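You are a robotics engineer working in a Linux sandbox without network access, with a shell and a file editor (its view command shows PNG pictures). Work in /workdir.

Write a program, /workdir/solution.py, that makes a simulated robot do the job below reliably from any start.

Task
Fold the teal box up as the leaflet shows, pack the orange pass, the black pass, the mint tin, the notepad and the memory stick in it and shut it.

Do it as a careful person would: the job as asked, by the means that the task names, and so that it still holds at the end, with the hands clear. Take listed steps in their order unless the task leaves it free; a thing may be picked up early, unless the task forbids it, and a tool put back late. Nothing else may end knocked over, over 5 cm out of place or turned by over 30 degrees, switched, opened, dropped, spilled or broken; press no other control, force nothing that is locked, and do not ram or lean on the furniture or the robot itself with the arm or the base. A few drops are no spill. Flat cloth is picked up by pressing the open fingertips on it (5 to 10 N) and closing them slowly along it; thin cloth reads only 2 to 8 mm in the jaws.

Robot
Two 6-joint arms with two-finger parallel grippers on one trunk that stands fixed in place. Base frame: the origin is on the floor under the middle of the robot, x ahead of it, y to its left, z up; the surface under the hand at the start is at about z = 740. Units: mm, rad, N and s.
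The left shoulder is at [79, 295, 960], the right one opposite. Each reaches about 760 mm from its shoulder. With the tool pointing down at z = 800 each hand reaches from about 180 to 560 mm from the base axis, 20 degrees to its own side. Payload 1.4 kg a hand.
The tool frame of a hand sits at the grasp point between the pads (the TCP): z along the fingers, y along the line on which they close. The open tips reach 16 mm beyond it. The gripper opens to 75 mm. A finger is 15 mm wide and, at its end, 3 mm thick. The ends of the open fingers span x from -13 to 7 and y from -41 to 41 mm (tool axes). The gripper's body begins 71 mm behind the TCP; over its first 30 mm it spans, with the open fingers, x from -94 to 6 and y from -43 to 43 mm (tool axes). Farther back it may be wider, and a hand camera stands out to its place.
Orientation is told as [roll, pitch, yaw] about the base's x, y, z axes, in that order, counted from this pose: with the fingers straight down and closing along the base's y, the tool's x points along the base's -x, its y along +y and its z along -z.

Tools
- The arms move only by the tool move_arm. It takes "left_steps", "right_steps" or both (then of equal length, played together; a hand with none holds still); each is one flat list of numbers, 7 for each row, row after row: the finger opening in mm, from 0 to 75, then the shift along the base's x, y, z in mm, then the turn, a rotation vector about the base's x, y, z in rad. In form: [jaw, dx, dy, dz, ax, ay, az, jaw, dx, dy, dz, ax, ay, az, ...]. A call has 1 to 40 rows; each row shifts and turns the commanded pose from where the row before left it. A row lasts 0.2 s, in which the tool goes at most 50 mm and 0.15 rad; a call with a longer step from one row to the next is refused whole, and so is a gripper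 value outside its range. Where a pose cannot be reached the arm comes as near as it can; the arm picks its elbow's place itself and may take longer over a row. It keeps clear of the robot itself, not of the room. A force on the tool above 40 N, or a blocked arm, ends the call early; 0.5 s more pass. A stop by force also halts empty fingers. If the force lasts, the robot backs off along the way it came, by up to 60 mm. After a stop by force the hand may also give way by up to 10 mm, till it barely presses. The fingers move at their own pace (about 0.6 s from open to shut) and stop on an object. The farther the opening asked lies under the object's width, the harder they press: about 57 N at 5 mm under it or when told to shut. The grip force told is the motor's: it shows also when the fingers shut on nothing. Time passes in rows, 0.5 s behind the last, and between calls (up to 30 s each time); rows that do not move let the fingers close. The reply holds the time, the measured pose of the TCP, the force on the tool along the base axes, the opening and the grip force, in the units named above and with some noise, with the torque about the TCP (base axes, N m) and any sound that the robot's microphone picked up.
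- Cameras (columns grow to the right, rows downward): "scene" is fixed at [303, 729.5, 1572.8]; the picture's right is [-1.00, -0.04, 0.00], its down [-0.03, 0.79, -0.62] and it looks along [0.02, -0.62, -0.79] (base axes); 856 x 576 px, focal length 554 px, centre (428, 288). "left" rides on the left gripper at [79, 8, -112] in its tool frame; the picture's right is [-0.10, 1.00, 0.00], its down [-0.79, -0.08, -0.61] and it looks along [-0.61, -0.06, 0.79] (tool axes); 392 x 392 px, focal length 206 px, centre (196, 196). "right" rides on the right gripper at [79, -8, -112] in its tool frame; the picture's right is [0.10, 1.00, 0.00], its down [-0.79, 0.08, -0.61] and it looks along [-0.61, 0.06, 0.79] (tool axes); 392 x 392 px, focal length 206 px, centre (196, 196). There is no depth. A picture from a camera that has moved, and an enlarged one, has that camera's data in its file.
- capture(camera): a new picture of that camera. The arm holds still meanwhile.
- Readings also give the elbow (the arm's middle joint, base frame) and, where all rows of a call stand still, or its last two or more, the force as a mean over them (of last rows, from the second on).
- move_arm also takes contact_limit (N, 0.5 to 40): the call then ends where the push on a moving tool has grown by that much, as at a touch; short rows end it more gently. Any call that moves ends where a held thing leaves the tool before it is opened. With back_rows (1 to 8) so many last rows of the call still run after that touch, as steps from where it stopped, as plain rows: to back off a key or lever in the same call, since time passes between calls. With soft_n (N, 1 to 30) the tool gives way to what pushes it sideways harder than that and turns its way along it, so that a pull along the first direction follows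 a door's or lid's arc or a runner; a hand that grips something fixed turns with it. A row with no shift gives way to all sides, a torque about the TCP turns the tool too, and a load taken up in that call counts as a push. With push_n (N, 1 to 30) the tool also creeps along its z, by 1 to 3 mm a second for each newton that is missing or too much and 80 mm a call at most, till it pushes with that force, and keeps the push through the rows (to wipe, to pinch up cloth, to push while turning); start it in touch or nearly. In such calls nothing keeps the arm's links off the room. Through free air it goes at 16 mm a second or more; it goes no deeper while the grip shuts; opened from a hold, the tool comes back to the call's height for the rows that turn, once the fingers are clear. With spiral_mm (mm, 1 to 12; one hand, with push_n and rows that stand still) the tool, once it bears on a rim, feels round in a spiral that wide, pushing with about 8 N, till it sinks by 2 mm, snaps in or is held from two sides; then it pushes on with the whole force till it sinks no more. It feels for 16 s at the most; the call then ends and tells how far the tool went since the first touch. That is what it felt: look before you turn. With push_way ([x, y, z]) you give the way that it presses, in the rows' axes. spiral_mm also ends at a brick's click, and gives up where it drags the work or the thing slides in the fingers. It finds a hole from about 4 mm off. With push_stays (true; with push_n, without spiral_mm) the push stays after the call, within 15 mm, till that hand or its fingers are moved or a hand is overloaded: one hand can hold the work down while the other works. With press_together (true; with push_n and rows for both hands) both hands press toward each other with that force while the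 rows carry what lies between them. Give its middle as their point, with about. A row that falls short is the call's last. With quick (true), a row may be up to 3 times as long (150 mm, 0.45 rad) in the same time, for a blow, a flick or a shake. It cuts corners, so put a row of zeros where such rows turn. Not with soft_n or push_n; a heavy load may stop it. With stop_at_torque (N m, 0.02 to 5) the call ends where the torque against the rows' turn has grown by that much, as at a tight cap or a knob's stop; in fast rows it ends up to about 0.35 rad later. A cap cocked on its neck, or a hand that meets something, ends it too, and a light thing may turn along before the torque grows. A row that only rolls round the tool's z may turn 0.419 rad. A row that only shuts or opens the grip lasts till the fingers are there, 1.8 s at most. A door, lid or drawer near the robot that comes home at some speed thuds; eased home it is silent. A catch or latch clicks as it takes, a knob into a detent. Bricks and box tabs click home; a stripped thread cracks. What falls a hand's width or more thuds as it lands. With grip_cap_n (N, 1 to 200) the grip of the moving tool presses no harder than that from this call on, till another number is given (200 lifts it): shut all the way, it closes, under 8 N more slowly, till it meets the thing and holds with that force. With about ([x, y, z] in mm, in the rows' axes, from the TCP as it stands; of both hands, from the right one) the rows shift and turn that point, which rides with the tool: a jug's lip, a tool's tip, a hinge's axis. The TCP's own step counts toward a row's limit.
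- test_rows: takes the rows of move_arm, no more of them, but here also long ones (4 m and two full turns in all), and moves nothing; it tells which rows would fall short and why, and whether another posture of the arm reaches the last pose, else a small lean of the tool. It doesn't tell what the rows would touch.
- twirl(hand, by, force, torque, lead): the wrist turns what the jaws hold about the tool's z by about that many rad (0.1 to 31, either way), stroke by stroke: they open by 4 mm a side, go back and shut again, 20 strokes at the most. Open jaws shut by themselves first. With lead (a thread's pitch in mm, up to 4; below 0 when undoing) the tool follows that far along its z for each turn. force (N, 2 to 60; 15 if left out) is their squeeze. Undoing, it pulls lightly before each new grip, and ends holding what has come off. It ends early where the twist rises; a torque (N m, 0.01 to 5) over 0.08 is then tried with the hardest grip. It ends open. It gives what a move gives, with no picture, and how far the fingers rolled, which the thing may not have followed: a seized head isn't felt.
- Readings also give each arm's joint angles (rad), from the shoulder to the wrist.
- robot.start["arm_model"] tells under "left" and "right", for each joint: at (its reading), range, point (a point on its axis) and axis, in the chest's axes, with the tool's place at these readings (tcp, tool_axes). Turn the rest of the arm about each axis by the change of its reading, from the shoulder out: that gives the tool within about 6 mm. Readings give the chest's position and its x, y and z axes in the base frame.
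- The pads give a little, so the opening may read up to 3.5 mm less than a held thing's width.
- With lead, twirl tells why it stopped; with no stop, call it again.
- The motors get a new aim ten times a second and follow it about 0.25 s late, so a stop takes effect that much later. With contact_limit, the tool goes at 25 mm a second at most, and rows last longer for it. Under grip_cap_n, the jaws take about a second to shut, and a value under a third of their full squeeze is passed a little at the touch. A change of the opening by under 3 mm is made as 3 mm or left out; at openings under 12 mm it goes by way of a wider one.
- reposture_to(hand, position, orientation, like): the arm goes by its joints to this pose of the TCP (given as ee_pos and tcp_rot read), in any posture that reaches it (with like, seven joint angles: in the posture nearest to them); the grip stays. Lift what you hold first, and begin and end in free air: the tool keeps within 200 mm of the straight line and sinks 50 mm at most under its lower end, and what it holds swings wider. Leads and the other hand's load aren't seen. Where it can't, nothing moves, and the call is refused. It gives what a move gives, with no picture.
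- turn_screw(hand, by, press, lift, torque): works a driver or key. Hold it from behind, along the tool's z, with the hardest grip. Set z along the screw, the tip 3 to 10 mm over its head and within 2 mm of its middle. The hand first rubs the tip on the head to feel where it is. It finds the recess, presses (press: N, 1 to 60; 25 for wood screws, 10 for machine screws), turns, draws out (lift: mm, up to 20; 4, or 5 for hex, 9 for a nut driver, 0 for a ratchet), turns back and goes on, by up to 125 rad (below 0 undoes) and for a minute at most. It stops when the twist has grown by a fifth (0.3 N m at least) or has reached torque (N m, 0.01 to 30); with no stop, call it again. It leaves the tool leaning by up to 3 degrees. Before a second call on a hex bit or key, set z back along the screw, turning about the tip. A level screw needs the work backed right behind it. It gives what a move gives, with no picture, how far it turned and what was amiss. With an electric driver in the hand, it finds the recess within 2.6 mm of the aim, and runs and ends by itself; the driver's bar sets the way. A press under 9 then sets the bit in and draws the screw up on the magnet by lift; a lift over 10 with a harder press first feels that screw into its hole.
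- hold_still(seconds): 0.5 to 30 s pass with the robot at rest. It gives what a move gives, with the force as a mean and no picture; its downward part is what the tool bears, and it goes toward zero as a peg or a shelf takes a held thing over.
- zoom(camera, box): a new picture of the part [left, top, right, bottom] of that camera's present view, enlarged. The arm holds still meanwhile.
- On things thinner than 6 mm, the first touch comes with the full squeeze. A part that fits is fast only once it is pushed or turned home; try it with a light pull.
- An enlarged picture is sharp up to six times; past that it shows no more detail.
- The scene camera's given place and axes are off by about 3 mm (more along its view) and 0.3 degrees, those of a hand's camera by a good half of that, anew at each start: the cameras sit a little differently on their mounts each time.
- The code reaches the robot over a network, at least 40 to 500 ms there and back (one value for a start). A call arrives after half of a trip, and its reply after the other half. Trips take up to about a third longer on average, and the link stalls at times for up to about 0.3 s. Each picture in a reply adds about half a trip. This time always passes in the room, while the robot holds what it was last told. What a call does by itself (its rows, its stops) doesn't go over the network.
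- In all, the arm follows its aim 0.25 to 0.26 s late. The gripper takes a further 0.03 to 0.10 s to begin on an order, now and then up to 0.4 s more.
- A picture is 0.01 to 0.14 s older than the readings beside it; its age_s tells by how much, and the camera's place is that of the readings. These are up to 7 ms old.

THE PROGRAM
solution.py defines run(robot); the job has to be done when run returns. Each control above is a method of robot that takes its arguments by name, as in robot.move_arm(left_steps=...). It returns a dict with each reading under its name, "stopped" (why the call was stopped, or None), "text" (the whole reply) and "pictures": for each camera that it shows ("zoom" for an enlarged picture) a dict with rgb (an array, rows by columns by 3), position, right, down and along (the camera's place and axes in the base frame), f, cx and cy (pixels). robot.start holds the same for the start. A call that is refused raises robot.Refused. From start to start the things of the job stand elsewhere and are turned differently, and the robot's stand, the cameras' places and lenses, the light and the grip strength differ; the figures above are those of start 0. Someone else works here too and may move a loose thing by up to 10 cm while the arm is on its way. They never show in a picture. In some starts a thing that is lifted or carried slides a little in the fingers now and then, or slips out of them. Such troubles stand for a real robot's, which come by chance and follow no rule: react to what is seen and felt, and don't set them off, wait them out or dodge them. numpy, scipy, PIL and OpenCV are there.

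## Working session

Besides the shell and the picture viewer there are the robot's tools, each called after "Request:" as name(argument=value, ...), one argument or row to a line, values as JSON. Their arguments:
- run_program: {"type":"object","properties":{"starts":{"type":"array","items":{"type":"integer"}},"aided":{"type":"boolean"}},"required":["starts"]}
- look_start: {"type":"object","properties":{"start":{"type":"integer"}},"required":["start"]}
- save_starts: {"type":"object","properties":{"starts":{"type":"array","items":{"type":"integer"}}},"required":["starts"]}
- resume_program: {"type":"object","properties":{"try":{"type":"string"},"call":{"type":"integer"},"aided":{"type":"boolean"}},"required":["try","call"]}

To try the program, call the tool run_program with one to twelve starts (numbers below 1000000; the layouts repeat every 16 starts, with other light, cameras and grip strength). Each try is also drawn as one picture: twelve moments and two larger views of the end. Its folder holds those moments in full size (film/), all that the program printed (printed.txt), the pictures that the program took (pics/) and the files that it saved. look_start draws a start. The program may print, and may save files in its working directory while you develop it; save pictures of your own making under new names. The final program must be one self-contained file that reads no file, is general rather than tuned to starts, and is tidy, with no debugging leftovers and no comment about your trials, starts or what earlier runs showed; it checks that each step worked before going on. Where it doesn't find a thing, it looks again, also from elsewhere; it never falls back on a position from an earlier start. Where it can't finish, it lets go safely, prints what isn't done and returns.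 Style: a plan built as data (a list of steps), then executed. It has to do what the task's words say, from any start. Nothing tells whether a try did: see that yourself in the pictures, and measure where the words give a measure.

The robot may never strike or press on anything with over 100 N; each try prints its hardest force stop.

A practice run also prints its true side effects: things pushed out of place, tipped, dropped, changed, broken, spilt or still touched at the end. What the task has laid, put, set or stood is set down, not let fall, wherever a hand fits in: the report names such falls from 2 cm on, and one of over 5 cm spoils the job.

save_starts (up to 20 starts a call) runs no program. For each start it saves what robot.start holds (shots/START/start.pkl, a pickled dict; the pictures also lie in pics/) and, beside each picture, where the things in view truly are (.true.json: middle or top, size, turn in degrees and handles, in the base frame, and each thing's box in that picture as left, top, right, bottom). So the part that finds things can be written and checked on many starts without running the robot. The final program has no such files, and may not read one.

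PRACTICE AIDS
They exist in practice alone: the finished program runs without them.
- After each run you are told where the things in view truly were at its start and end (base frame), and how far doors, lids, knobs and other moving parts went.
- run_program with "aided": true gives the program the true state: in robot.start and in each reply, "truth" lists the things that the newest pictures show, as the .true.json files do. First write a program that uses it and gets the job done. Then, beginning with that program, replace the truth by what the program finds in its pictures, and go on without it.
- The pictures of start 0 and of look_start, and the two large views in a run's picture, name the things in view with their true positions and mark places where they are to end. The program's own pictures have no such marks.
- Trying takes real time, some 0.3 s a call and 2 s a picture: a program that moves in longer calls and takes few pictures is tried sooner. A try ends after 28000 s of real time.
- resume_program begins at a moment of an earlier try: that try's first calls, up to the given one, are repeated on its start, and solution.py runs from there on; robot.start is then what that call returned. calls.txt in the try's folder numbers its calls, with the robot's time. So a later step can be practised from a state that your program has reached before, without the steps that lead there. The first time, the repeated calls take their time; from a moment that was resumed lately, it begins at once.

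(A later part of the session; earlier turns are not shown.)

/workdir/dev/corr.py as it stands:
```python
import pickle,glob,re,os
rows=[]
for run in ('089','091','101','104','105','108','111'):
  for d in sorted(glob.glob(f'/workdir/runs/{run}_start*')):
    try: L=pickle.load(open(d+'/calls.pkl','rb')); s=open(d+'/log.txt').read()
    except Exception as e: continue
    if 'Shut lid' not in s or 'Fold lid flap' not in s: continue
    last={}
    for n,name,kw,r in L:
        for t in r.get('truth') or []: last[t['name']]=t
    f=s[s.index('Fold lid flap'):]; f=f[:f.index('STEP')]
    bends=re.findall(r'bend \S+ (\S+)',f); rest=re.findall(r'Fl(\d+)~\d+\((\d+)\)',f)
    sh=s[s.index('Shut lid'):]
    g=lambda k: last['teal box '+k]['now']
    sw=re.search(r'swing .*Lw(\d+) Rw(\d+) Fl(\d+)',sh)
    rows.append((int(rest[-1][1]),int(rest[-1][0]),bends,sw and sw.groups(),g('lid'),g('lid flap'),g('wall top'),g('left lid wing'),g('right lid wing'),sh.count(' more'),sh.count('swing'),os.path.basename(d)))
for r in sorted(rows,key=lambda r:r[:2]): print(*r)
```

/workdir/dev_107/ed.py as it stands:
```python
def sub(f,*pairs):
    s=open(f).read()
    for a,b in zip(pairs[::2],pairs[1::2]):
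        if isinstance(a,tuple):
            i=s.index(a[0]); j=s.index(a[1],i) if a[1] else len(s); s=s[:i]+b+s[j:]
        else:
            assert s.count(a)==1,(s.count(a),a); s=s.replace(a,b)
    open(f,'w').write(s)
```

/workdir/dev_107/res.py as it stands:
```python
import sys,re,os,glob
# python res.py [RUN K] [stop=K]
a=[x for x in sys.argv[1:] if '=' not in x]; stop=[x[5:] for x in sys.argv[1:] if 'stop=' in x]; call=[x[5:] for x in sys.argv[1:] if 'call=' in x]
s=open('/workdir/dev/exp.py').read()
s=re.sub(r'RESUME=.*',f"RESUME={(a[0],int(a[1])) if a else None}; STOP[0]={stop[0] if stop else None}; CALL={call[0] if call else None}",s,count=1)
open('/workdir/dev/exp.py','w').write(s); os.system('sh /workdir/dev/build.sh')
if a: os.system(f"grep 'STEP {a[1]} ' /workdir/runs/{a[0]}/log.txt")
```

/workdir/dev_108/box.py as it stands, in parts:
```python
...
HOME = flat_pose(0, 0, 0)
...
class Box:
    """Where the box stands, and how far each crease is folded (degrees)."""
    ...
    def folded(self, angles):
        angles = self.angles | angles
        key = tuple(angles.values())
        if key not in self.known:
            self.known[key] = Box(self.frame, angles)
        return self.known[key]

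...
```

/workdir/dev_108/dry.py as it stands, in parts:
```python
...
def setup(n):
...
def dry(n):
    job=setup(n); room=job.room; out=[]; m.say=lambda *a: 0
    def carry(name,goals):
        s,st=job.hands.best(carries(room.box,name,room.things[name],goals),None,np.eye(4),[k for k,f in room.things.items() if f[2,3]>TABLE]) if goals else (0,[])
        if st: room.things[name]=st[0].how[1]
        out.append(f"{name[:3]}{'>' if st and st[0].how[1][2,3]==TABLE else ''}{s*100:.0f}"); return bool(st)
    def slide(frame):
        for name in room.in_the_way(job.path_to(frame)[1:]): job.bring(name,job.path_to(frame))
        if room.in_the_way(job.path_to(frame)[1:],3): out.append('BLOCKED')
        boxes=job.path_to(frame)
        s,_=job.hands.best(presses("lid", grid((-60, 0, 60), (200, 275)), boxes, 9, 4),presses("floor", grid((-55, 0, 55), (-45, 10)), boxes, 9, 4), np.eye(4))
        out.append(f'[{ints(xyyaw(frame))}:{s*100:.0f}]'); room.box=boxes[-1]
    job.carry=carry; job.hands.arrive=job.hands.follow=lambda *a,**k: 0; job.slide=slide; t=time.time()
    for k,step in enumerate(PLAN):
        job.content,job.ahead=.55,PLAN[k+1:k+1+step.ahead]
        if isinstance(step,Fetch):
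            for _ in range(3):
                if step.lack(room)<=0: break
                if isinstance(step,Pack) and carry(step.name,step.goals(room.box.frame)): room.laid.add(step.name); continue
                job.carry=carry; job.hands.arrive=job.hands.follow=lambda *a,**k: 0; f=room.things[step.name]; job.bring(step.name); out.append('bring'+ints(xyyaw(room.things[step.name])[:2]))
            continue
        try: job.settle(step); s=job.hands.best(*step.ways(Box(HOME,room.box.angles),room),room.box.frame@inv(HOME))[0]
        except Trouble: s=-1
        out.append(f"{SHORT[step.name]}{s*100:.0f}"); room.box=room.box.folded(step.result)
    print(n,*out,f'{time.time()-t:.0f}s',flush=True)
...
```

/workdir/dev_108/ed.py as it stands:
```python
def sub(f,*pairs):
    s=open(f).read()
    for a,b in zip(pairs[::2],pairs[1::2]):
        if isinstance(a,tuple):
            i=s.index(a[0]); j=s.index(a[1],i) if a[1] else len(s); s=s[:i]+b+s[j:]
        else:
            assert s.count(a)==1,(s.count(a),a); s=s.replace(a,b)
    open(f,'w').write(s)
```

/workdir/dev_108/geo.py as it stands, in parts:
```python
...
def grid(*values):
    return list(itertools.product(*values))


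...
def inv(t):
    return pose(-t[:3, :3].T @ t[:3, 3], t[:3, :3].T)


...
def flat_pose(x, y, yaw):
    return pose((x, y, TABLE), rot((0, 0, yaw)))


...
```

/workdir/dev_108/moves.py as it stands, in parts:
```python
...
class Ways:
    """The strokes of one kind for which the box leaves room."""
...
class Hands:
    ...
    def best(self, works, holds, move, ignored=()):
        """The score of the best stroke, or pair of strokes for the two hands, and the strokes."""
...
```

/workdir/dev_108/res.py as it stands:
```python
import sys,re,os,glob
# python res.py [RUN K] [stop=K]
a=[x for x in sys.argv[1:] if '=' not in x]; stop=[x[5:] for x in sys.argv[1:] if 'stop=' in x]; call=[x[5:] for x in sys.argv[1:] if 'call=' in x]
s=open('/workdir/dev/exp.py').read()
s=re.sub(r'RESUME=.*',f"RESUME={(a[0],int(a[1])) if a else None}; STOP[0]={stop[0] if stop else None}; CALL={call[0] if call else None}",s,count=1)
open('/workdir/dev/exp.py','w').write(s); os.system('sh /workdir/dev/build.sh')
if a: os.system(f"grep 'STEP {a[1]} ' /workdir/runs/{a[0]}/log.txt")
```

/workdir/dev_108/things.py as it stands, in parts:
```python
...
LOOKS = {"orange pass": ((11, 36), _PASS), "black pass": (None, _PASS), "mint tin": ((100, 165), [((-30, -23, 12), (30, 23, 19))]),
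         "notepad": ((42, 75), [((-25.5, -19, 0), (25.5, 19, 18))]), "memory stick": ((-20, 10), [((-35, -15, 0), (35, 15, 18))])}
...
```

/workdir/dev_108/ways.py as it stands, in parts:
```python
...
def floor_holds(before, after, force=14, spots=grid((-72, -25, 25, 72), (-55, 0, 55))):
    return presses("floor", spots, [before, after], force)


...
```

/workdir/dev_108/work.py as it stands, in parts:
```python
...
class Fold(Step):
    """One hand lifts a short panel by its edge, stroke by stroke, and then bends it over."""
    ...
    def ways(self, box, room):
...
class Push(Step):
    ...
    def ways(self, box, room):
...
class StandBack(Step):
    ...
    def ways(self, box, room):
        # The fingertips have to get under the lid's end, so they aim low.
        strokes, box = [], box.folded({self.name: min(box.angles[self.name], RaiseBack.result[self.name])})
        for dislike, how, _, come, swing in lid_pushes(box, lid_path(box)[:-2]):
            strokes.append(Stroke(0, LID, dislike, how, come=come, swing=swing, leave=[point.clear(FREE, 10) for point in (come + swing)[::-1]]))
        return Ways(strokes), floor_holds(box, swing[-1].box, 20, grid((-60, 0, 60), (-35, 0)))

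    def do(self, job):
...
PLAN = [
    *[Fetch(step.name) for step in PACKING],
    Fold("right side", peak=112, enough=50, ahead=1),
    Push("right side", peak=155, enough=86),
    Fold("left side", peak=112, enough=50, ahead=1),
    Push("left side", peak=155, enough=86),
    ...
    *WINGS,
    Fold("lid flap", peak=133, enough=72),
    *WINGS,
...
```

```bash
cd /workdir/dev; cat moves.py; sed -n 1,129p room.py
```

```text
# ---------------------------------------------------------------- choosing and making moves

OTHER = dict(zip(HANDS, HANDS[::-1]))
# back, aside and up, and how far the shoulder lifts the whole arm (rad)
DETOURS = [(0, 0, 0, 0), (0, 0, 50, 0), (40, 0, 100, 0), (0, 90, 40, 0), (40, 90, 110, 0), (60, 0, 170, 0), (50, 180, 90, 0),
           (80, 120, 190, 0), (0, 0, 20, 0.3), (0, 0, 30, 0.4)]


class Trouble(Exception):
    """A step can't go on as planned."""


class Stroke:
    """One way for a hand to do something, as named lists of points. How tells it from the others of its kind."""

    def __init__(self, jaw, touched, dislike, how, **parts):
        self.jaw, self.touched, self.dislike, self.how, self.parts = jaw, touched, dislike, how, parts
        self.points = sum(parts.values(), [])

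    def placed(self, hand, move):
        """The stroke as one hand makes it, moved from where it was planned."""
        stroke = copy.copy(self)
        vars(stroke).update({part: [point.placed(move) for point in points] for part, points in self.parts.items()}, hand=hand, move=move)
        return stroke


class Ways:
    """The strokes of one kind for which the box leaves room."""

    def __init__(self, strokes, hands=HANDS):
        points = [point for stroke in strokes for point in stroke.points]
        poses, pushes = np.array([point.pose for point in points]), np.array([point.push for point in points])
        jaws = np.array([point.jaw or stroke.jaw for stroke in strokes for point in stroke.points])
        room, kinds = np.zeros(len(points)), {}
        for k, kind in enumerate((point.box, tuple(stroke.touched)) for stroke in strokes for point in stroke.points):
            kinds.setdefault(kind, []).append(k)
        for kind, numbers in kinds.items():
            for some in np.array_split(numbers, len(numbers) // 100 + 1):
                room[some] = box_room(hand_balls(poses[some], jaws[some]), *kind)
        room = room.reshape(len(strokes), -1).min(1)
        dislikes = np.array([stroke.dislike for stroke in strokes]) - 0.6 * np.minimum(room, 1)
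        self.hands, self.touched = hands, list(strokes[0].touched)
        self.strokes = list(itertools.compress(strokes, room > 0))
        self.poses, self.pushes, self.jaws = (a.reshape(len(strokes), -1, *a.shape[1:])[room > 0] for a in (poses, pushes, jaws))
        self.dislikes = (dislikes - dislikes.min())[room > 0]


def resting_place(arm, eye):
    """The pose aside from the work at which an arm hides least of the table from an eye."""
    def hidden(place):
        misses = np.linalg.norm(np.cross((balls(arm, place, 75)[0] - eye)[:, None], rays), axis=-1)
        return round((misses < RADII[:, None]).any(0).mean(), 1)

    rays = unit(vec(*grid(range(200, 650, 30), range(-350, 351, 30), [TABLE])) - eye)
    aside = pose((260, 470 * arm.side, 990), tool(0))
    return min((turn(vec(60, 300 * arm.side, 0), UP, swing * arm.side) @ aside for swing in (0, 0.35, 0.7)), key=hidden)


class Hands:
    """Picks among ways to do a thing the one with the most room, and takes the hands there."""

    def __init__(self, body, room):
        self.body, self.room, self.arm = body, room, body.arm
        self.park = {hand: resting_place(arm, body.robot.start["pictures"]["scene"]["position"]) for hand, arm in self.arm.items()}

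    def borne(self, poses, pushes):
        """The room between fingers that press down and the table's edge."""
        return np.where(pushes[..., 2] < -7, poses[..., 0, :3] @ TIP + poses[..., 0, 3] - self.room.edge, np.inf) / 15

    def hope(self, ways, move):
        """About what the best score may be at the most."""
        some = slice(None, None, len(ways.strokes) // 150 + 1)
        poses = move @ ways.poses[some, 1::max(ways.poses.shape[1] // 5, 1)]
        room = np.min([off_stand(hand_balls(poses, 0)).min((1, 2)) / 25, self.borne(move @ ways.poses[some], ways.pushes[some]).min(1)], 0, initial=1)
        reach = np.max([posture(self.arm[hand], poses)[1].min(1) / 0.3 for hand in ways.hands], 0)
        return (np.minimum(room, reach) - ways.dislikes[some]).max(initial=-1)

    def rate(self, hand, ways, move, ignored):
        """The strokes that leave a hand room, the best first: their numbers, that room, their true and their ordered balls."""
        arm, poses = self.arm[hand], move @ ways.poses
        k = np.flatnonzero(posture(arm, poses)[1].min(1) > 0)
        poses, pushes = poses[k], ways.pushes[k] @ move[:3, :3].T
        centres, inside = balls(arm, poses, ways.jaws[k])
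        told, told_inside = ordered(arm, poses, pushes, ways.jaws[k])
        room = np.min([self.room.score(centres, inside, ways.touched + ignored), told_inside / 0.1,
                       off_stand(told).min(-1) / 12, self.borne(poses, pushes)], (0, 2), initial=1)
        order = [i for i in np.argsort(ways.dislikes[k] - room, kind="stable") if room[i] > 0]
        return k[order], room[order], centres[order], told[order]

    def best(self, works, holds, move, ignored=()):
        """The score of the best stroke, or pair of strokes for the two hands, and the strokes."""
        best = (-1.0, [])
        for hand in works.hands:
            rated = list(zip(*self.rate(hand, works, move, list(ignored))))[:24]
            if holds and rated:
                numbers, rooms, others, others_told = self.rate(OTHER[hand], holds, move, list(ignored))
            for k, room, centres, told in rated:
                if room - works.dislikes[k] <= best[0]:
                    break
                if not holds:
                    best = (room - works.dislikes[k], [(works.strokes[k], hand)])
                    continue
                if not len(numbers):
                    break
                dislikes = works.dislikes[k] + holds.dislikes[numbers]
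                hopes = np.min([rooms, apart(told[1::2], others_told[:, -1], OUTERMOST).min(0) / 20 - 1], 0, initial=room) - dislikes
                for j in np.argsort(-hopes, kind="stable")[:12]:
                    if hopes[j] <= best[0]:
                        break
                    between_them = min(apart(centres, others[j, -1]).min() / 40, apart(told, others_told[j, -1]).min() / 20 - 1,
                                       apart(told[0], others_told[j, 0]).min() / 15 - 1)
                    score = min(hopes[j], between_them - dislikes[j])
                    if between_them > 0 and score > best[0]:
                        best = (score, [(works.strokes[k], hand), (holds.strokes[numbers[j]], OTHER[hand])])
        return best[0], [stroke.placed(hand, move) for stroke, hand in best[1]]

    def route(self, hand, start, goal, jaw, other, load=None, ignored=()):
        """The score of the best way from one pose to another, past the other hand's balls, and the way. A load is points of the tool."""
        arm, room = self.arm[hand], self.room
        ends = posture(arm, np.array([start, goal]))[0]
        count = int(max(np.abs(ends[1] - ends[0]).max() / 0.12, np.linalg.norm(gap(start, goal)[:3]) / 30)) + 1
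        t = np.linspace(0, 1, count + 1)
        arch = np.minimum(1.3 * np.sin(np.pi * t), 1)[:, None]
        best = (-np.inf, None)
        for k, (back, aside, up, lift) in enumerate(DETOURS):
            share = np.sin(np.pi / 2 * t) ** 2 if lift else t
            path = pose(arm.errors[6:9]) @ arm.chain.forward(ends[0] + share[:, None] * (ends[1] - ends[0]) - arch * (0, lift, 0, 0, 0, 0))[0]
            path[0], path[-1] = start, goal
            path[:, :3, 3] += arch * vec(-back, aside * arm.side, up)
            centres, inside = balls(arm, path, jaw)
            away = np.clip(np.minimum(*(np.linalg.norm(centres[:, 0] - end[0], axis=1) for end in centres[[0, -1]])) / 12, 1, 6)
            over_box = np.minimum(box_room(centres, room.box) / away, 1)
            if load is not None:
                over_box = np.minimum(over_box, [(room.box.distances(put(step, load)).min() - 9) / 20 for step in path])
            scores = np.min([room.score(centres, inside, ignored), over_box, apart(centres, other)[:, 0] / 25 - 0.8], 0)
            best = max(best, (0.7 * scores.min() + 0.3 * over_box.min() * (scores.min() > 0) - 0.03 * k, list(path[1:])), key=score_of)
            if all(along.min() > min(along[0], along[-1]) - 0.1 for along in (scores, over_box)):
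                break
        return best

    def arrive(self, goals, jaws=None):
        """Takes the hands to these poses, one after the other, by way of their resting places where that is safer."""
        jaws = {hand: arm.jaw for hand, arm in self.arm.items()} | (jaws or {})
        direct = [(hand, goal) for hand, goal in goals.items()
                  if distance(self.arm[hand].goal, goal) > 2 or jaws[hand] != self.arm[hand].jaw]
        plans = [direct, direct[::-1]] + [[(hand, self.park[hand])] + order for order in (direct, direct[::-1]) for hand, _ in direct]
        best = (-np.inf, None)
        for plan in plans:
            where, legs = {hand: arm.goal for hand, arm in self.arm.items()}, []
            for hand, goal in plan:
                other = OTHER[hand]
                blocking = balls(self.arm[other], where[other], max(jaws[other], self.arm[other].jaw))[0]
                legs.append((*self.route(hand, where[hand], goal, max(jaws[hand], self.arm[hand].jaw), blocking), hand))
                where[hand] = goal
            best = max(best, (min((leg[0] for leg in legs), default=1) - 0.05 * len(legs), legs), key=score_of)
            if best[0] > 0.5:
                break
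        if best[0] < 0.2: say("route", round(best[0], 2))  # DEV
        for _, path, hand in best[1]:
            self.relax(hand, [Point(step, pace=48, jaw=jaws[hand]) for step in path], grip_cap_n=200)

    def only(self, goals=None, jaws=None):
        """Takes some hands to these poses, and the others to their resting places."""
        self.arrive(self.park | (goals or {}), jaws)

    def together(self, paths, **options):
        stopped = self.body.move(paths, **options)
        if stopped:
            raise Trouble(f"an arm was stopped ({stopped})")

    def follow(self, hand, points, **options):
        self.together({hand: points}, **options)

    def relax(self, hand, points, **options):
        self.arm[hand].trim = np.zeros(6)
        self.follow(hand, points, **options)

    def lag(self, hand):
        arm = self.arm[hand]
        return put(arm.goal, TIP) - put(arm.now(), TIP)

    def trace(self, hand, point, within=np.inf):
        """Goes to a point, and makes up for what the fingertips fell short along its way."""
        for _ in range(5):
            self.follow(hand, [point])
            short = self.lag(hand) @ point.way
            if np.isfinite(within) and short < within:
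                break
            self.arm[hand].trim[:3] += point.way * np.clip(0.8 * short, -5, 8)
            if short < within:
                break
        return short

    def retreat(self):
        """Takes the pushes off, lets go and lifts both hands clear."""
        for hand, arm in sorted(self.arm.items(), key=lambda item: -item[1].push[2]):
            arm.trim = np.zeros(6)
            still = Point(arm.goal, jaw=min(arm.width + 12, 75) if arm.width > 1 else arm.jaw)
            self.body.move({hand: [still] * 4})
            self.body.move({hand: [still.hover(110)]})
        for hand in HANDS:
            self.body.anchor(hand)

# ---------------------------------------------------------------- keeping clear

SIZES = {"orange pass": (64, 94, 15), "black pass": (64, 94, 15), "mint tin": (61, 47, 19), "notepad": (51, 38, 18),
         "memory stick": (70, 30, 18), "leaflet": (6, 440, 320)}
FINGER_BALLS = np.array([(x, z, r) for z, r, xs in ((13, 2.5, (-3, 3)), (3, 3, (-11, -4, 3)), (-10, 5, (-23, -10, 2)),
                         (-25, 8, (-36, -18, 0)), (-42, 11, (-55, -30, -4)), (-55, 14, (-88, -62, -35, -7))) for x in xs])
HAND_BALLS = np.array([(x, y, -74, 17) for x in (-81, -43, -5) for y in (-52, -18, 18, 52)]
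                      + [(-44.5, 0, z, 32) for z in (-105, -140, -175)] + [(-85, 0, -100, 14)]
                      + [(x, 0, -125, 9) for x in (0, 25, 50)] + [(84, 0, -122, 24)])
FINGERS = 2 * len(FINGER_BALLS)
BALLS = np.array([(x, side * r, z) for side in (1, -1) for x, z, r in FINGER_BALLS] + list(HAND_BALLS[:, :3]))
OPENING = np.outer(np.sign(BALLS[:, 1]) * (np.arange(len(BALLS)) < FINGERS), (0, 0.5, 0))
RADII = np.r_[FINGER_BALLS[:, 2], FINGER_BALLS[:, 2], HAND_BALLS[:, 3], 46, 42, [36] * 5, 48]
AMPLE = np.where(RADII < 10, 6.0, 14.0)
OUTERMOST = FINGERS + np.array([0, 3, 8, 11, 12, 14, 19, 20, 21])
# The closed fingers' edges: x and half thickness at each z of the tool.
_Z = np.arange(16, -56, -2.0)
FINGER_EDGES = np.array([(x, side * np.interp(-z, (-16, 0, 15, 40, 55), (3, 6, 12, 22, 30)), z) for z in _Z for side in (-1, 1)
                         for x in (6.5, -np.interp(-z, (-16, 0, 20, 40, 55), (6, 18, 38, 60, 100)))])


def posture(arm, poses):
    """For true poses: the joint angles, how far they lie inside their ranges, and the elbow, wrist joint and wrist."""
    r = poses[..., :3, :3]
    wrist = poses[..., :3, 3] - r @ vec(44.1, 0, 166.3)
    d = wrist - vec(60, 300 * arm.side, 960) - arm.errors[6:9]
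    bearing = np.arctan2(d[..., 1], d[..., 0])
    out = np.stack([np.cos(bearing), np.sin(bearing), 0 * bearing], -1)
    across = (np.cross((0, 0, 1), out)[..., None, :] @ r)[..., 0, :]
    pitch = np.arctan2((out * r[..., 2]).sum(-1), r[..., 2, 2]) % (2 * np.pi)
    x, z = np.hypot(d[..., 0], d[..., 1]) - 20 - 74 * np.sin(pitch), d[..., 2] - 74 * np.cos(pitch)
    fold = (x ** 2 + z ** 2 - 264 ** 2 - 252.2 ** 2) / (2 * 264 * 252.2)
    bend = np.arccos(np.clip(fold, -1, 1))
    upper = np.arctan2(x, z) - np.arctan2(252.2 * np.sin(bend), 264 + 252.2 * np.cos(bend))
    q = np.stack([-arm.side * bearing, upper, bend + 0.24, pitch - upper - bend - 0.24,
                  np.pi / 2 + arm.side * np.arcsin(across[..., 2]), -arm.side * np.arctan2(across[..., 0], across[..., 1])], -1)
    low, high = arm.chain.range.T
    inside = np.minimum(q - arm.errors[:6] - low, high - q + arm.errors[:6]).min(-1)
    inside = np.minimum(inside, np.where(fold < 1, bend - 0.45, 0.55 - fold))
    along = lambda angle: out * np.sin(angle)[..., None] + vec(0, 0, 1) * np.cos(angle)[..., None]
    joint = wrist - 74 * along(pitch)
    return q, inside, (joint - 252.2 * along(upper + bend), joint, wrist, along(pitch + np.pi / 2))


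def hand_balls(poses, jaws):
    """The middles of balls that fill the hand."""
    local = BALLS + np.asarray(jaws, float)[..., None, None] * OPENING
    return poses[..., None, :3, 3] + local @ np.swapaxes(poses[..., :3, :3], -1, -2)


def balls(arm, poses, jaws):
    """The same for the hand and the forearm, and how far the joints lie inside their ranges."""
    _, inside, (elbow, joint, wrist, normal) = posture(arm, poses)
    links = [wrist - 45 * normal] + [joint + (elbow - joint) * k / 6 for k in range(7)]
    return np.concatenate([hand_balls(poses, jaws), np.stack(links, -2)], -2), inside


def ordered(arm, poses, pushes, jaws):
    """The balls where the controller takes the hand to be: it sees the command, which lies beyond a pushing hand."""
    q = posture(arm, poses)[0] - arm.errors[:6]
    return balls(arm, arm.chain.forward(q + arm.effort(q, pushes) / Arm.STIFFNESS)[0], jaws)


def apart(a, b, some=slice(None)):
    """For each pose of one hand's balls and each of the other's, the least gap between them."""
    radii = RADII[some]
    gaps = cdist(a[..., some, :].reshape(-1, 3), b[..., some, :].reshape(-1, 3))
    gaps = gaps.reshape(len(gaps) // len(radii), len(radii), -1, len(radii))
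    return ((gaps - radii[:, None, None]).min(1) - radii).min(-1)


def off_stand(centres):
    """The gaps between a hand's balls and the robot's stand."""
    x, z = np.maximum(centres[..., 0] - 140, 0), np.maximum(centres[..., 2] - 880, 0)
    return np.sqrt(x * x + z * z) - 18 - RADII[:centres.shape[-2]]


def off_block(points, frame, size):
    """The distances of points from a block that stands on a frame."""
    beyond = np.maximum(np.abs(put(inv(frame), points) - (0, 0, size[2] / 2)) - np.divide(size, 2), 0)
    return np.sqrt(dot(beyond, beyond))


def blocks(name):
    """The sizes of blocks that make up a thing."""
    return [(58, 94, 11.5), (68, 21, 17)] if "pass" in name else [SIZES[name]]


def footprint(name, frame):
    """Points all over a thing's underside."""
    return put(frame, np.array(grid(*[np.linspace(-0.5, 0.5, int(size / 25) + 2) for size in SIZES[name][:2]], [0])) * SIZES[name])


def box_room(centres, box, touched=()):
    """The room that the box leaves a hand: 1 is ample, below 0 they touch. Touched names what its fingers are meant to meet."""
    count = centres.shape[-2]
    gaps = box.distances(centres) - RADII[:count, None]
    gaps[..., :len(BALLS) if "palm" in touched else FINGERS, [name in touched for name in NAMES]] = np.inf
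    return (gaps.min(-1) / AMPLE[:count]).min(-1)


class Room:
    """The box, the other things, those laid in it, and the least x and the span of y at which there is sure to be table."""

    def __init__(self, box):
        self.box = box
        self.edge, self.span = 0.0, (0.0, 0.0)
        self.things, self.laid = {}, set()

    def safe(self, frame):
        """How far the box's weight bears behind the table's edge."""
        return min(frame[0, 3], put(frame, (0, 100, 0))[0]) - self.edge

    def in_the_way(self, boxes, margin=14):
        """The loose things that the box would come near in any of these states."""
        return [name for name, frame in self.things.items() if name != "leaflet" and frame[2, 3] == TABLE
                and min(box.distances(footprint(name, frame)).min() for box in boxes) < margin]

    def score(self, centres, inside, touched=()):
        """The room that all but the box leaves a hand."""
        x, y, z = np.moveaxis(centres, -1, 0)
        shoulder = np.sqrt((x - 60) ** 2 + (np.abs(y) - 300) ** 2 + np.maximum(np.abs(z - 950) - 50, 0) ** 2) - 55
        gaps = np.where(RADII < 6 * bool(touched), 99, z - TABLE)
        for name in self.things.keys() - set(touched):
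            near = x > 480 if name == "leaflet" else z < TABLE + 65
            gaps[near] = np.minimum(gaps[near], off_block(centres[near], self.things[name], SIZES[name]))
        room = np.minimum(np.minimum(off_stand(centres) / 25, (shoulder - RADII) / 45), (gaps - RADII) / AMPLE)
        return np.minimum(room.min(-1), inside / 0.3)
```

```bash
cd /workdir/dev; cat dry_back.py; cat > /tmp/e.py <<'EOF'
from ed import sub
sub('work.py','''        return Ways(strokes), floor_holds(box, swing[-1].box, 20, grid((-60, 0, 60), (-35, 0)))
''','''        overhanging = box.folded({self.name: 90, "lid": 19})
        return Ways(strokes), floor_holds(box, overhanging, 20, grid((-60, 0, 60), (-58, -45)))
''')
EOF
PYTHONPATH=. python3 /tmp/e.py; nproc; free -g; (time ./py dry.py 0,4,6,10) 2>&1 | tail
```

```text
from dry import *
E={0:[(368,-56,0)],1:[(399,-68,2)],2:[(386,-67,0)],3:[(370,-127,0)],4:[(423,-3,2),(395,31,-10),(400,-28,-7)],5:[(385,-33,0)],6:[(423,-5,1),(400,-13,-20),(408,19,-20)],7:[(355,-63,-11)],8:[(361,-72,-8)],9:[(340,-40,-20),(363,-64,-13)],10:[(362,81,179)],11:[(365,-15,-10)],12:[(361,-66,-1)],13:[(363,-75,0)],14:[(348,-32,-21),(356,-28,-14),(413,-7,-12)],15:[(364,-62,0)]}
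for n,fs in E.items():
    job=setup(n); room=job.room
    for x,y,a in fs:
        room.box=Box(flat_pose(x,y,np.radians(a)),dict.fromkeys(NAMES[1:],90.)|LATCHED)
        for p in PACKING: room.things[p.name]=p.goals(room.box.frame)[0][0]
        s=PLAN[-2]; lack=s.lack(room)
        if lack>0:
            w=s.ways(Box(HOME,room.box.angles),room); sc,st=job.hands.best(*w,room.box.frame@inv(HOME))
            after=Box(room.box.frame@inv(HOME)@w[0].strokes[0].parts['push'][1].box.frame,room.box.angles)
            print(n,x,y,a,'edge',room.edge,'lack',round(lack),len(w[0].strokes),round(sc,2),[(k.hand,k.how) for k in st],xyyaw(after.frame),'leaf',after.distances(footprint('leaflet',room.things['leaflet'])).min().round())
        else: print(n,x,y,a,'edge',room.edge,'lack',round(lack))
2
               total        used        free      shared  buff/cache   available
Mem:               3           0           2           0           0           3
Swap:              0           0           0
    for n in sys.argv[1].split(','): dry(int(n))
                                     ~~~^^^^^^^^
  File "/workdir/dev/dry.py", line 36, in dry
    out.append(f"{SHORT[step.name]}{s*100:.0f}"); room.box=room.box.folded(step.result)
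                  ~~~~~^^^^^^^^^^^
KeyError: 'box'

real	0m33.648s
user	0m32.094s
sys	0m0.297s
```

```bash
cd /workdir/dev; sed -i 's/for k,step in enumerate(PLAN):/for k,step in enumerate(PLAN[:38]):/' dry.py; cat > dry_stand.py <<'EOF'
from dry import *
E={0:[(368,-56,0)],1:[(399,-68,2)],2:[(386,-67,0)],3:[(370,-127,0)],4:[(423,-3,2),(395,31,-10),(400,-28,-7),(415,-24,-20)],5:[(385,-33,0)],6:[(423,-5,1),(400,-13,-20),(408,19,-20)],7:[(355,-63,-11)],8:[(361,-72,-8)],9:[(340,-40,-20),(363,-64,-13),(384,-47,-11)],10:[(362,81,179)],11:[(365,-15,-10)],12:[(361,-66,-1)],13:[(363,-75,0)],14:[(348,-32,-21),(356,-28,-14),(413,-7,-12),(419,41,-14)],15:[(364,-62,0)]}
for n,fs in E.items():
    job=setup(n); room=job.room
    for k in LOOKS: room.things.pop(k)
    for x,y,a in fs:
        box=Box(flat_pose(x,y,np.radians(a)))
        for s in PLAN[5:26]: box=box.folded(s.result)
        room.box=box
        s=PLAN[26]
        w=s.ways(Box(HOME,room.box.angles),room); sc,st=job.hands.best(*w,room.box.frame@inv(HOME))
        print(n,x,y,a,len(w[1].strokes),round(sc,2),[(k.hand,k.how) for k in st], room.box.angles['lid flap'])
EOF
./py dry_stand.py; grep -n "LENGTH\|PANELS" box.py | head; sed -n 1,40p box.py
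```

```text
0 368 -56 0 84 1.0 [('left', (-90, 32, 0, 0)), ('right', (0, -45, 90, 18, 90))] 75.675
1 399 -68 2 84 1.0 [('left', (-90, 32, 0, 0)), ('right', (0, -45, 90, 18, 90))] 75.675
2 386 -67 0 84 1.0 [('left', (-90, 32, 0, 0)), ('right', (0, -45, 90, 18, 90))] 75.675
3 370 -127 0 84 1.0 [('left', (-90, 32, 0, 0)), ('right', (0, -45, 90, 18, 90))] 75.675
4 423 -3 2 84 1.0 [('left', (-90, 32, 0, 0)), ('right', (0, -45, 90, 18, 90))] 75.675
4 395 31 -10 84 0.79 [('left', (-90, 32, -18, 0)), ('right', (0, -45, 90, 18, 90))] 75.675
4 400 -28 -7 84 0.79 [('left', (-90, 40, -18, 0)), ('right', (0, -45, 90, 18, 90))] 75.675
4 415 -24 -20 84 0.65 [('left', (-90, 32, -18, 40)), ('right', (0, -45, 90, 18, 90))] 75.675
5 385 -33 0 84 1.0 [('left', (-90, 32, 0, 0)), ('right', (0, -45, 90, 18, 90))] 75.675
6 423 -5 1 84 0.94 [('left', (-90, 32, 0, 0)), ('right', (0, -45, 90, 18, 90))] 75.675
6 400 -13 -20 84 0.71 [('left', (-90, 32, -18, 40)), ('right', (0, -45, 90, 18, 90))] 75.675
6 408 19 -20 84 0.25 [('left', (-90, 32, -18, 40)), ('right', (0, -45, 90, 18, 90))] 75.675
7 355 -63 -11 84 0.92 [('left', (-90, 32, 0, 40)), ('right', (0, -45, 90, 18, 90))] 75.675
8 361 -72 -8 84 1.0 [('left', (-90, 32, 0, 0)), ('right', (0, -45, 90, 18, 90))] 75.675
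9 340 -40 -20 84 0.79 [('left', (-90, 40, -18, 0)), ('right', (0, -45, 90, 18, 90))] 75.675
9 363 -64 -13 84 0.81 [('left', (-90, 32, 0, 40)), ('right', (0, -45, 90, 18, 90))] 75.675
9 384 -47 -11 84 0.79 [('left', (-90, 40, -18, 0)), ('right', (0, -45, 90, 18, 90))] 75.675
10 362 81 179 84 1.0 [('right', (90, 32, 0, 0)), ('left', (0, -45, 90, 18, 90))] 75.675
11 365 -15 -10 84 0.79 [('left', (-90, 40, -18, 0)), ('right', (0, -45, 90, 18, 90))] 75.675
12 361 -66 -1 84 1.0 [('left', (-90, 32, 0, 0)), ('right', (0, -45, 90, 18, 90))] 75.675
13 363 -75 0 84 1.0 [('left', (-90, 32, 0, 0)), ('right', (0, -45, 90, 18, 90))] 75.675
14 348 -32 -21 84 0.79 [('left', (-90, 32, -18, 0)), ('right', (0, -45, 90, 18, 90))] 75.675
14 356 -28 -14 84 0.79 [('left', (-90, 40, -18, 0)), ('right', (0, -45, 90, 18, 90))] 75.675
14 413 -7 -12 84 0.79 [('left', (-90, 40, -18, 0)), ('right', (0, -45, 90, 18, 90))] 75.675
14 419 41 -14 84 0.63 [('left', (-90, 32, -18, 40)), ('right', (0, -45, 90, 18, 90))] 75.675
15 364 -62 0 84 1.0 [('left', (-90, 32, 0, 0)), ('right', (0, -45, 90, 18, 90))] 75.675
14:PANELS = {
31:NAMES = list(PANELS)
32:BOUNDS = np.array([[[*np.min(p[3], 0), -CARD / 2], [*np.max(p[3], 0), CARD / 2]] for p in PANELS.values()])
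33:LENGTH = dict(zip(NAMES, BOUNDS[:, 1, 0]))
34:CORNERS = np.array([np.resize([(x, y, z) for x, y in panel[3] for z in (-1, 1)], (16, 3)) for panel in PANELS.values()])
48:        for name, (parent, (x, y), heading, _) in PANELS.items():

# ---------------------------------------------------------------- the box

def _mirrored(half):
    return half + [(x, -y) for x, y in half[::-1]]


_SIDE = _mirrored([(0, 88.3), (52.5, 88.3)])
_EAR = [(0, 23.8), (59.4, 23.8), (59.4, -14), (39.2, -23.8), (0, -23.8)]
_WING = [(0, 80), (10, 77.7), (19.5, 71.7), (27, 62.7), (36, 47.2), (44.2, 32.2), (44.2, -61.5), (0, -78.5)]
_flip = lambda outline: [(x, -y) for x, y in outline[::-1]]
# Each panel: its parent, the middle of its crease and its heading in the parent's axes, and its outline in its own
# axes (x away from the crease, z toward the inside of the box).
PANELS = {
    "floor": (None, (0, 0), 0, _mirrored([(-106.6, 91.6), (106.6, 91.6)])),
    "left side": ("floor", (-106.6, 0), 180, _SIDE),
    "right side": ("floor", (106.6, 0), 0, _SIDE),
    "left front ear": ("left side", (26.7, 88.3), 90, _EAR),
    "right front ear": ("right side", (26.7, -88.3), -90, _flip(_EAR)),
    "left back ear": ("left side", (26.7, -88.3), -90, _flip(_EAR)),
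    "right back ear": ("right side", (26.7, 88.3), 90, _EAR),
    "front wall": ("floor", (0, -91.6), -90, _mirrored([(0, 108), (53.4, 108)])),
    "wall top": ("front wall", (53.4, 0), 0, _mirrored([(0, 103.5), (6.7, 103.5)])),
    "inner wall": ("wall top", (6.7, 0), 0, _mirrored([(0, 103.5), (50.3, 100.3)])),
    "back wall": ("floor", (0, 91.7), 90, _mirrored([(0, 108), (52.8, 108)])),
    "lid": ("back wall", (52.8, 0), 0, _mirrored([(0, 102), (173.2, 102)])),
    "left lid wing": ("lid", (86.7, 102), 90, _WING),
    "right lid wing": ("lid", (86.7, -102), -90, _flip(_WING)),
    "lid flap": ("lid", (173.2, 0), 0, _mirrored([(0, 97.3), (43.8, 85.2)])),
}
NAMES = list(PANELS)
BOUNDS = np.array([[[*np.min(p[3], 0), -CARD / 2], [*np.max(p[3], 0), CARD / 2]] for p in PANELS.values()])
LENGTH = dict(zip(NAMES, BOUNDS[:, 1, 0]))
CORNERS = np.array([np.resize([(x, y, z) for x, y in panel[3] for z in (-1, 1)], (16, 3)) for panel in PANELS.values()])
HOME = flat_pose(0, 0, 0)
FRONT = ("front wall", "wall top", "inner wall")
LID = ("back wall", "lid", "lid flap", "left lid wing", "right lid wing")
LATCHED = dict.fromkeys(("front wall", "left side", "right side", "left front ear", "right front ear"), 89.5) | {"wall top": 80, "inner wall": 100}
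```

```bash
cd /workdir/dev; python3 corr.py | head -22
```

```text
68 70 [] ('90', '94', '68') 51.2 -4.5 90.6 81.4 93.7 4 6 091_start109
69 70 [] ('90', '91', '69') 94.4 85.4 90.2 90.4 91.2 0 1 091_start71
76 75 ['128.8'] ('91', '95', '76') 94.3 85.6 90.3 90.6 95.3 0 1 091_start72
76 77 ['129.0'] ('95', '90', '70') 92.1 87.6 91.5 95.2 90.2 4 1 108_start330
77 78 ['130.5'] ('91', '93', '77') 93.8 86.0 89.8 90.6 93.1 0 1 091_start77
77 78 ['130.8'] None 93.5 86.3 90.6 90.9 91.3 0 1 101_start90
77 78 ['130.5'] ('90', '94', '77') 93.0 86.8 90.2 89.7 94.1 0 1 101_start94
77 78 ['129.5'] ('95', '90', '72') 92.1 87.6 90.1 94.7 89.5 0 1 108_start314
78 78 ['131.1'] ('91', '92', '77') 94.1 85.7 85.2 91.2 92.3 4 2 089_start63
78 78 ['132.2'] ('90', '94', '78') 93.7 86.2 90.0 90.4 94.2 3 1 089_start68
78 78 ['132.3'] ('90', '94', '78') 93.6 86.3 89.9 90.2 93.8 0 1 091_start61
78 78 ['131.3'] ('91', '95', '78') 93.9 86.0 90.3 90.8 94.8 0 1 101_start95
78 78 ['131.7'] ('91', '92', '63') 93.6 86.2 90.0 90.9 92.3 5 1 111_start342
78 79 ['132.1'] ('90', '93', '78') 92.8 87.0 90.0 90.4 93.4 0 1 089_start64
78 79 ['131.9'] ('91', '91', '78') 92.8 87.0 90.2 91.2 91.3 0 1 101_start82
78 79 ['132.4'] ('90', '91', '78') 94.1 85.8 90.9 90.2 90.9 0 1 101_start85
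78 79 ['131.7'] None 92.2 87.5 89.3 90.9 94.4 4 1 111_start345
78 80 ['132.4'] ('90', '92', '78') 93.3 86.6 90.5 90.0 92.2 0 1 089_start65
79 78 ['133.6'] ('96', '91', '79') 93.7 86.1 91.1 95.5 91.3 0 1 089_start74
79 78 ['134.2'] ('91', '95', '73') 93.1 86.8 90.2 91.0 94.9 0 1 105_start303
79 79 ['133.3'] ('90', '93', '79') 93.7 86.1 90.5 90.1 93.2 0 1 089_start59
79 79 ['133.0'] ('90', '95', '79') 93.8 86.1 90.2 90.0 94.6 0 1 101_start88
```

```bash
cd /workdir/dev; cat > /tmp/e.py <<'EOF'
from ed import sub
sub('work.py','Fold("lid flap", peak=133, enough=72)','Fold("lid flap", peak=131, enough=72)')
EOF
PYTHONPATH=. python3 /tmp/e.py; python res.py; df -h /workdir | tail -1
```

```text
/dev/vda        252G   49G   33G  61% /
```

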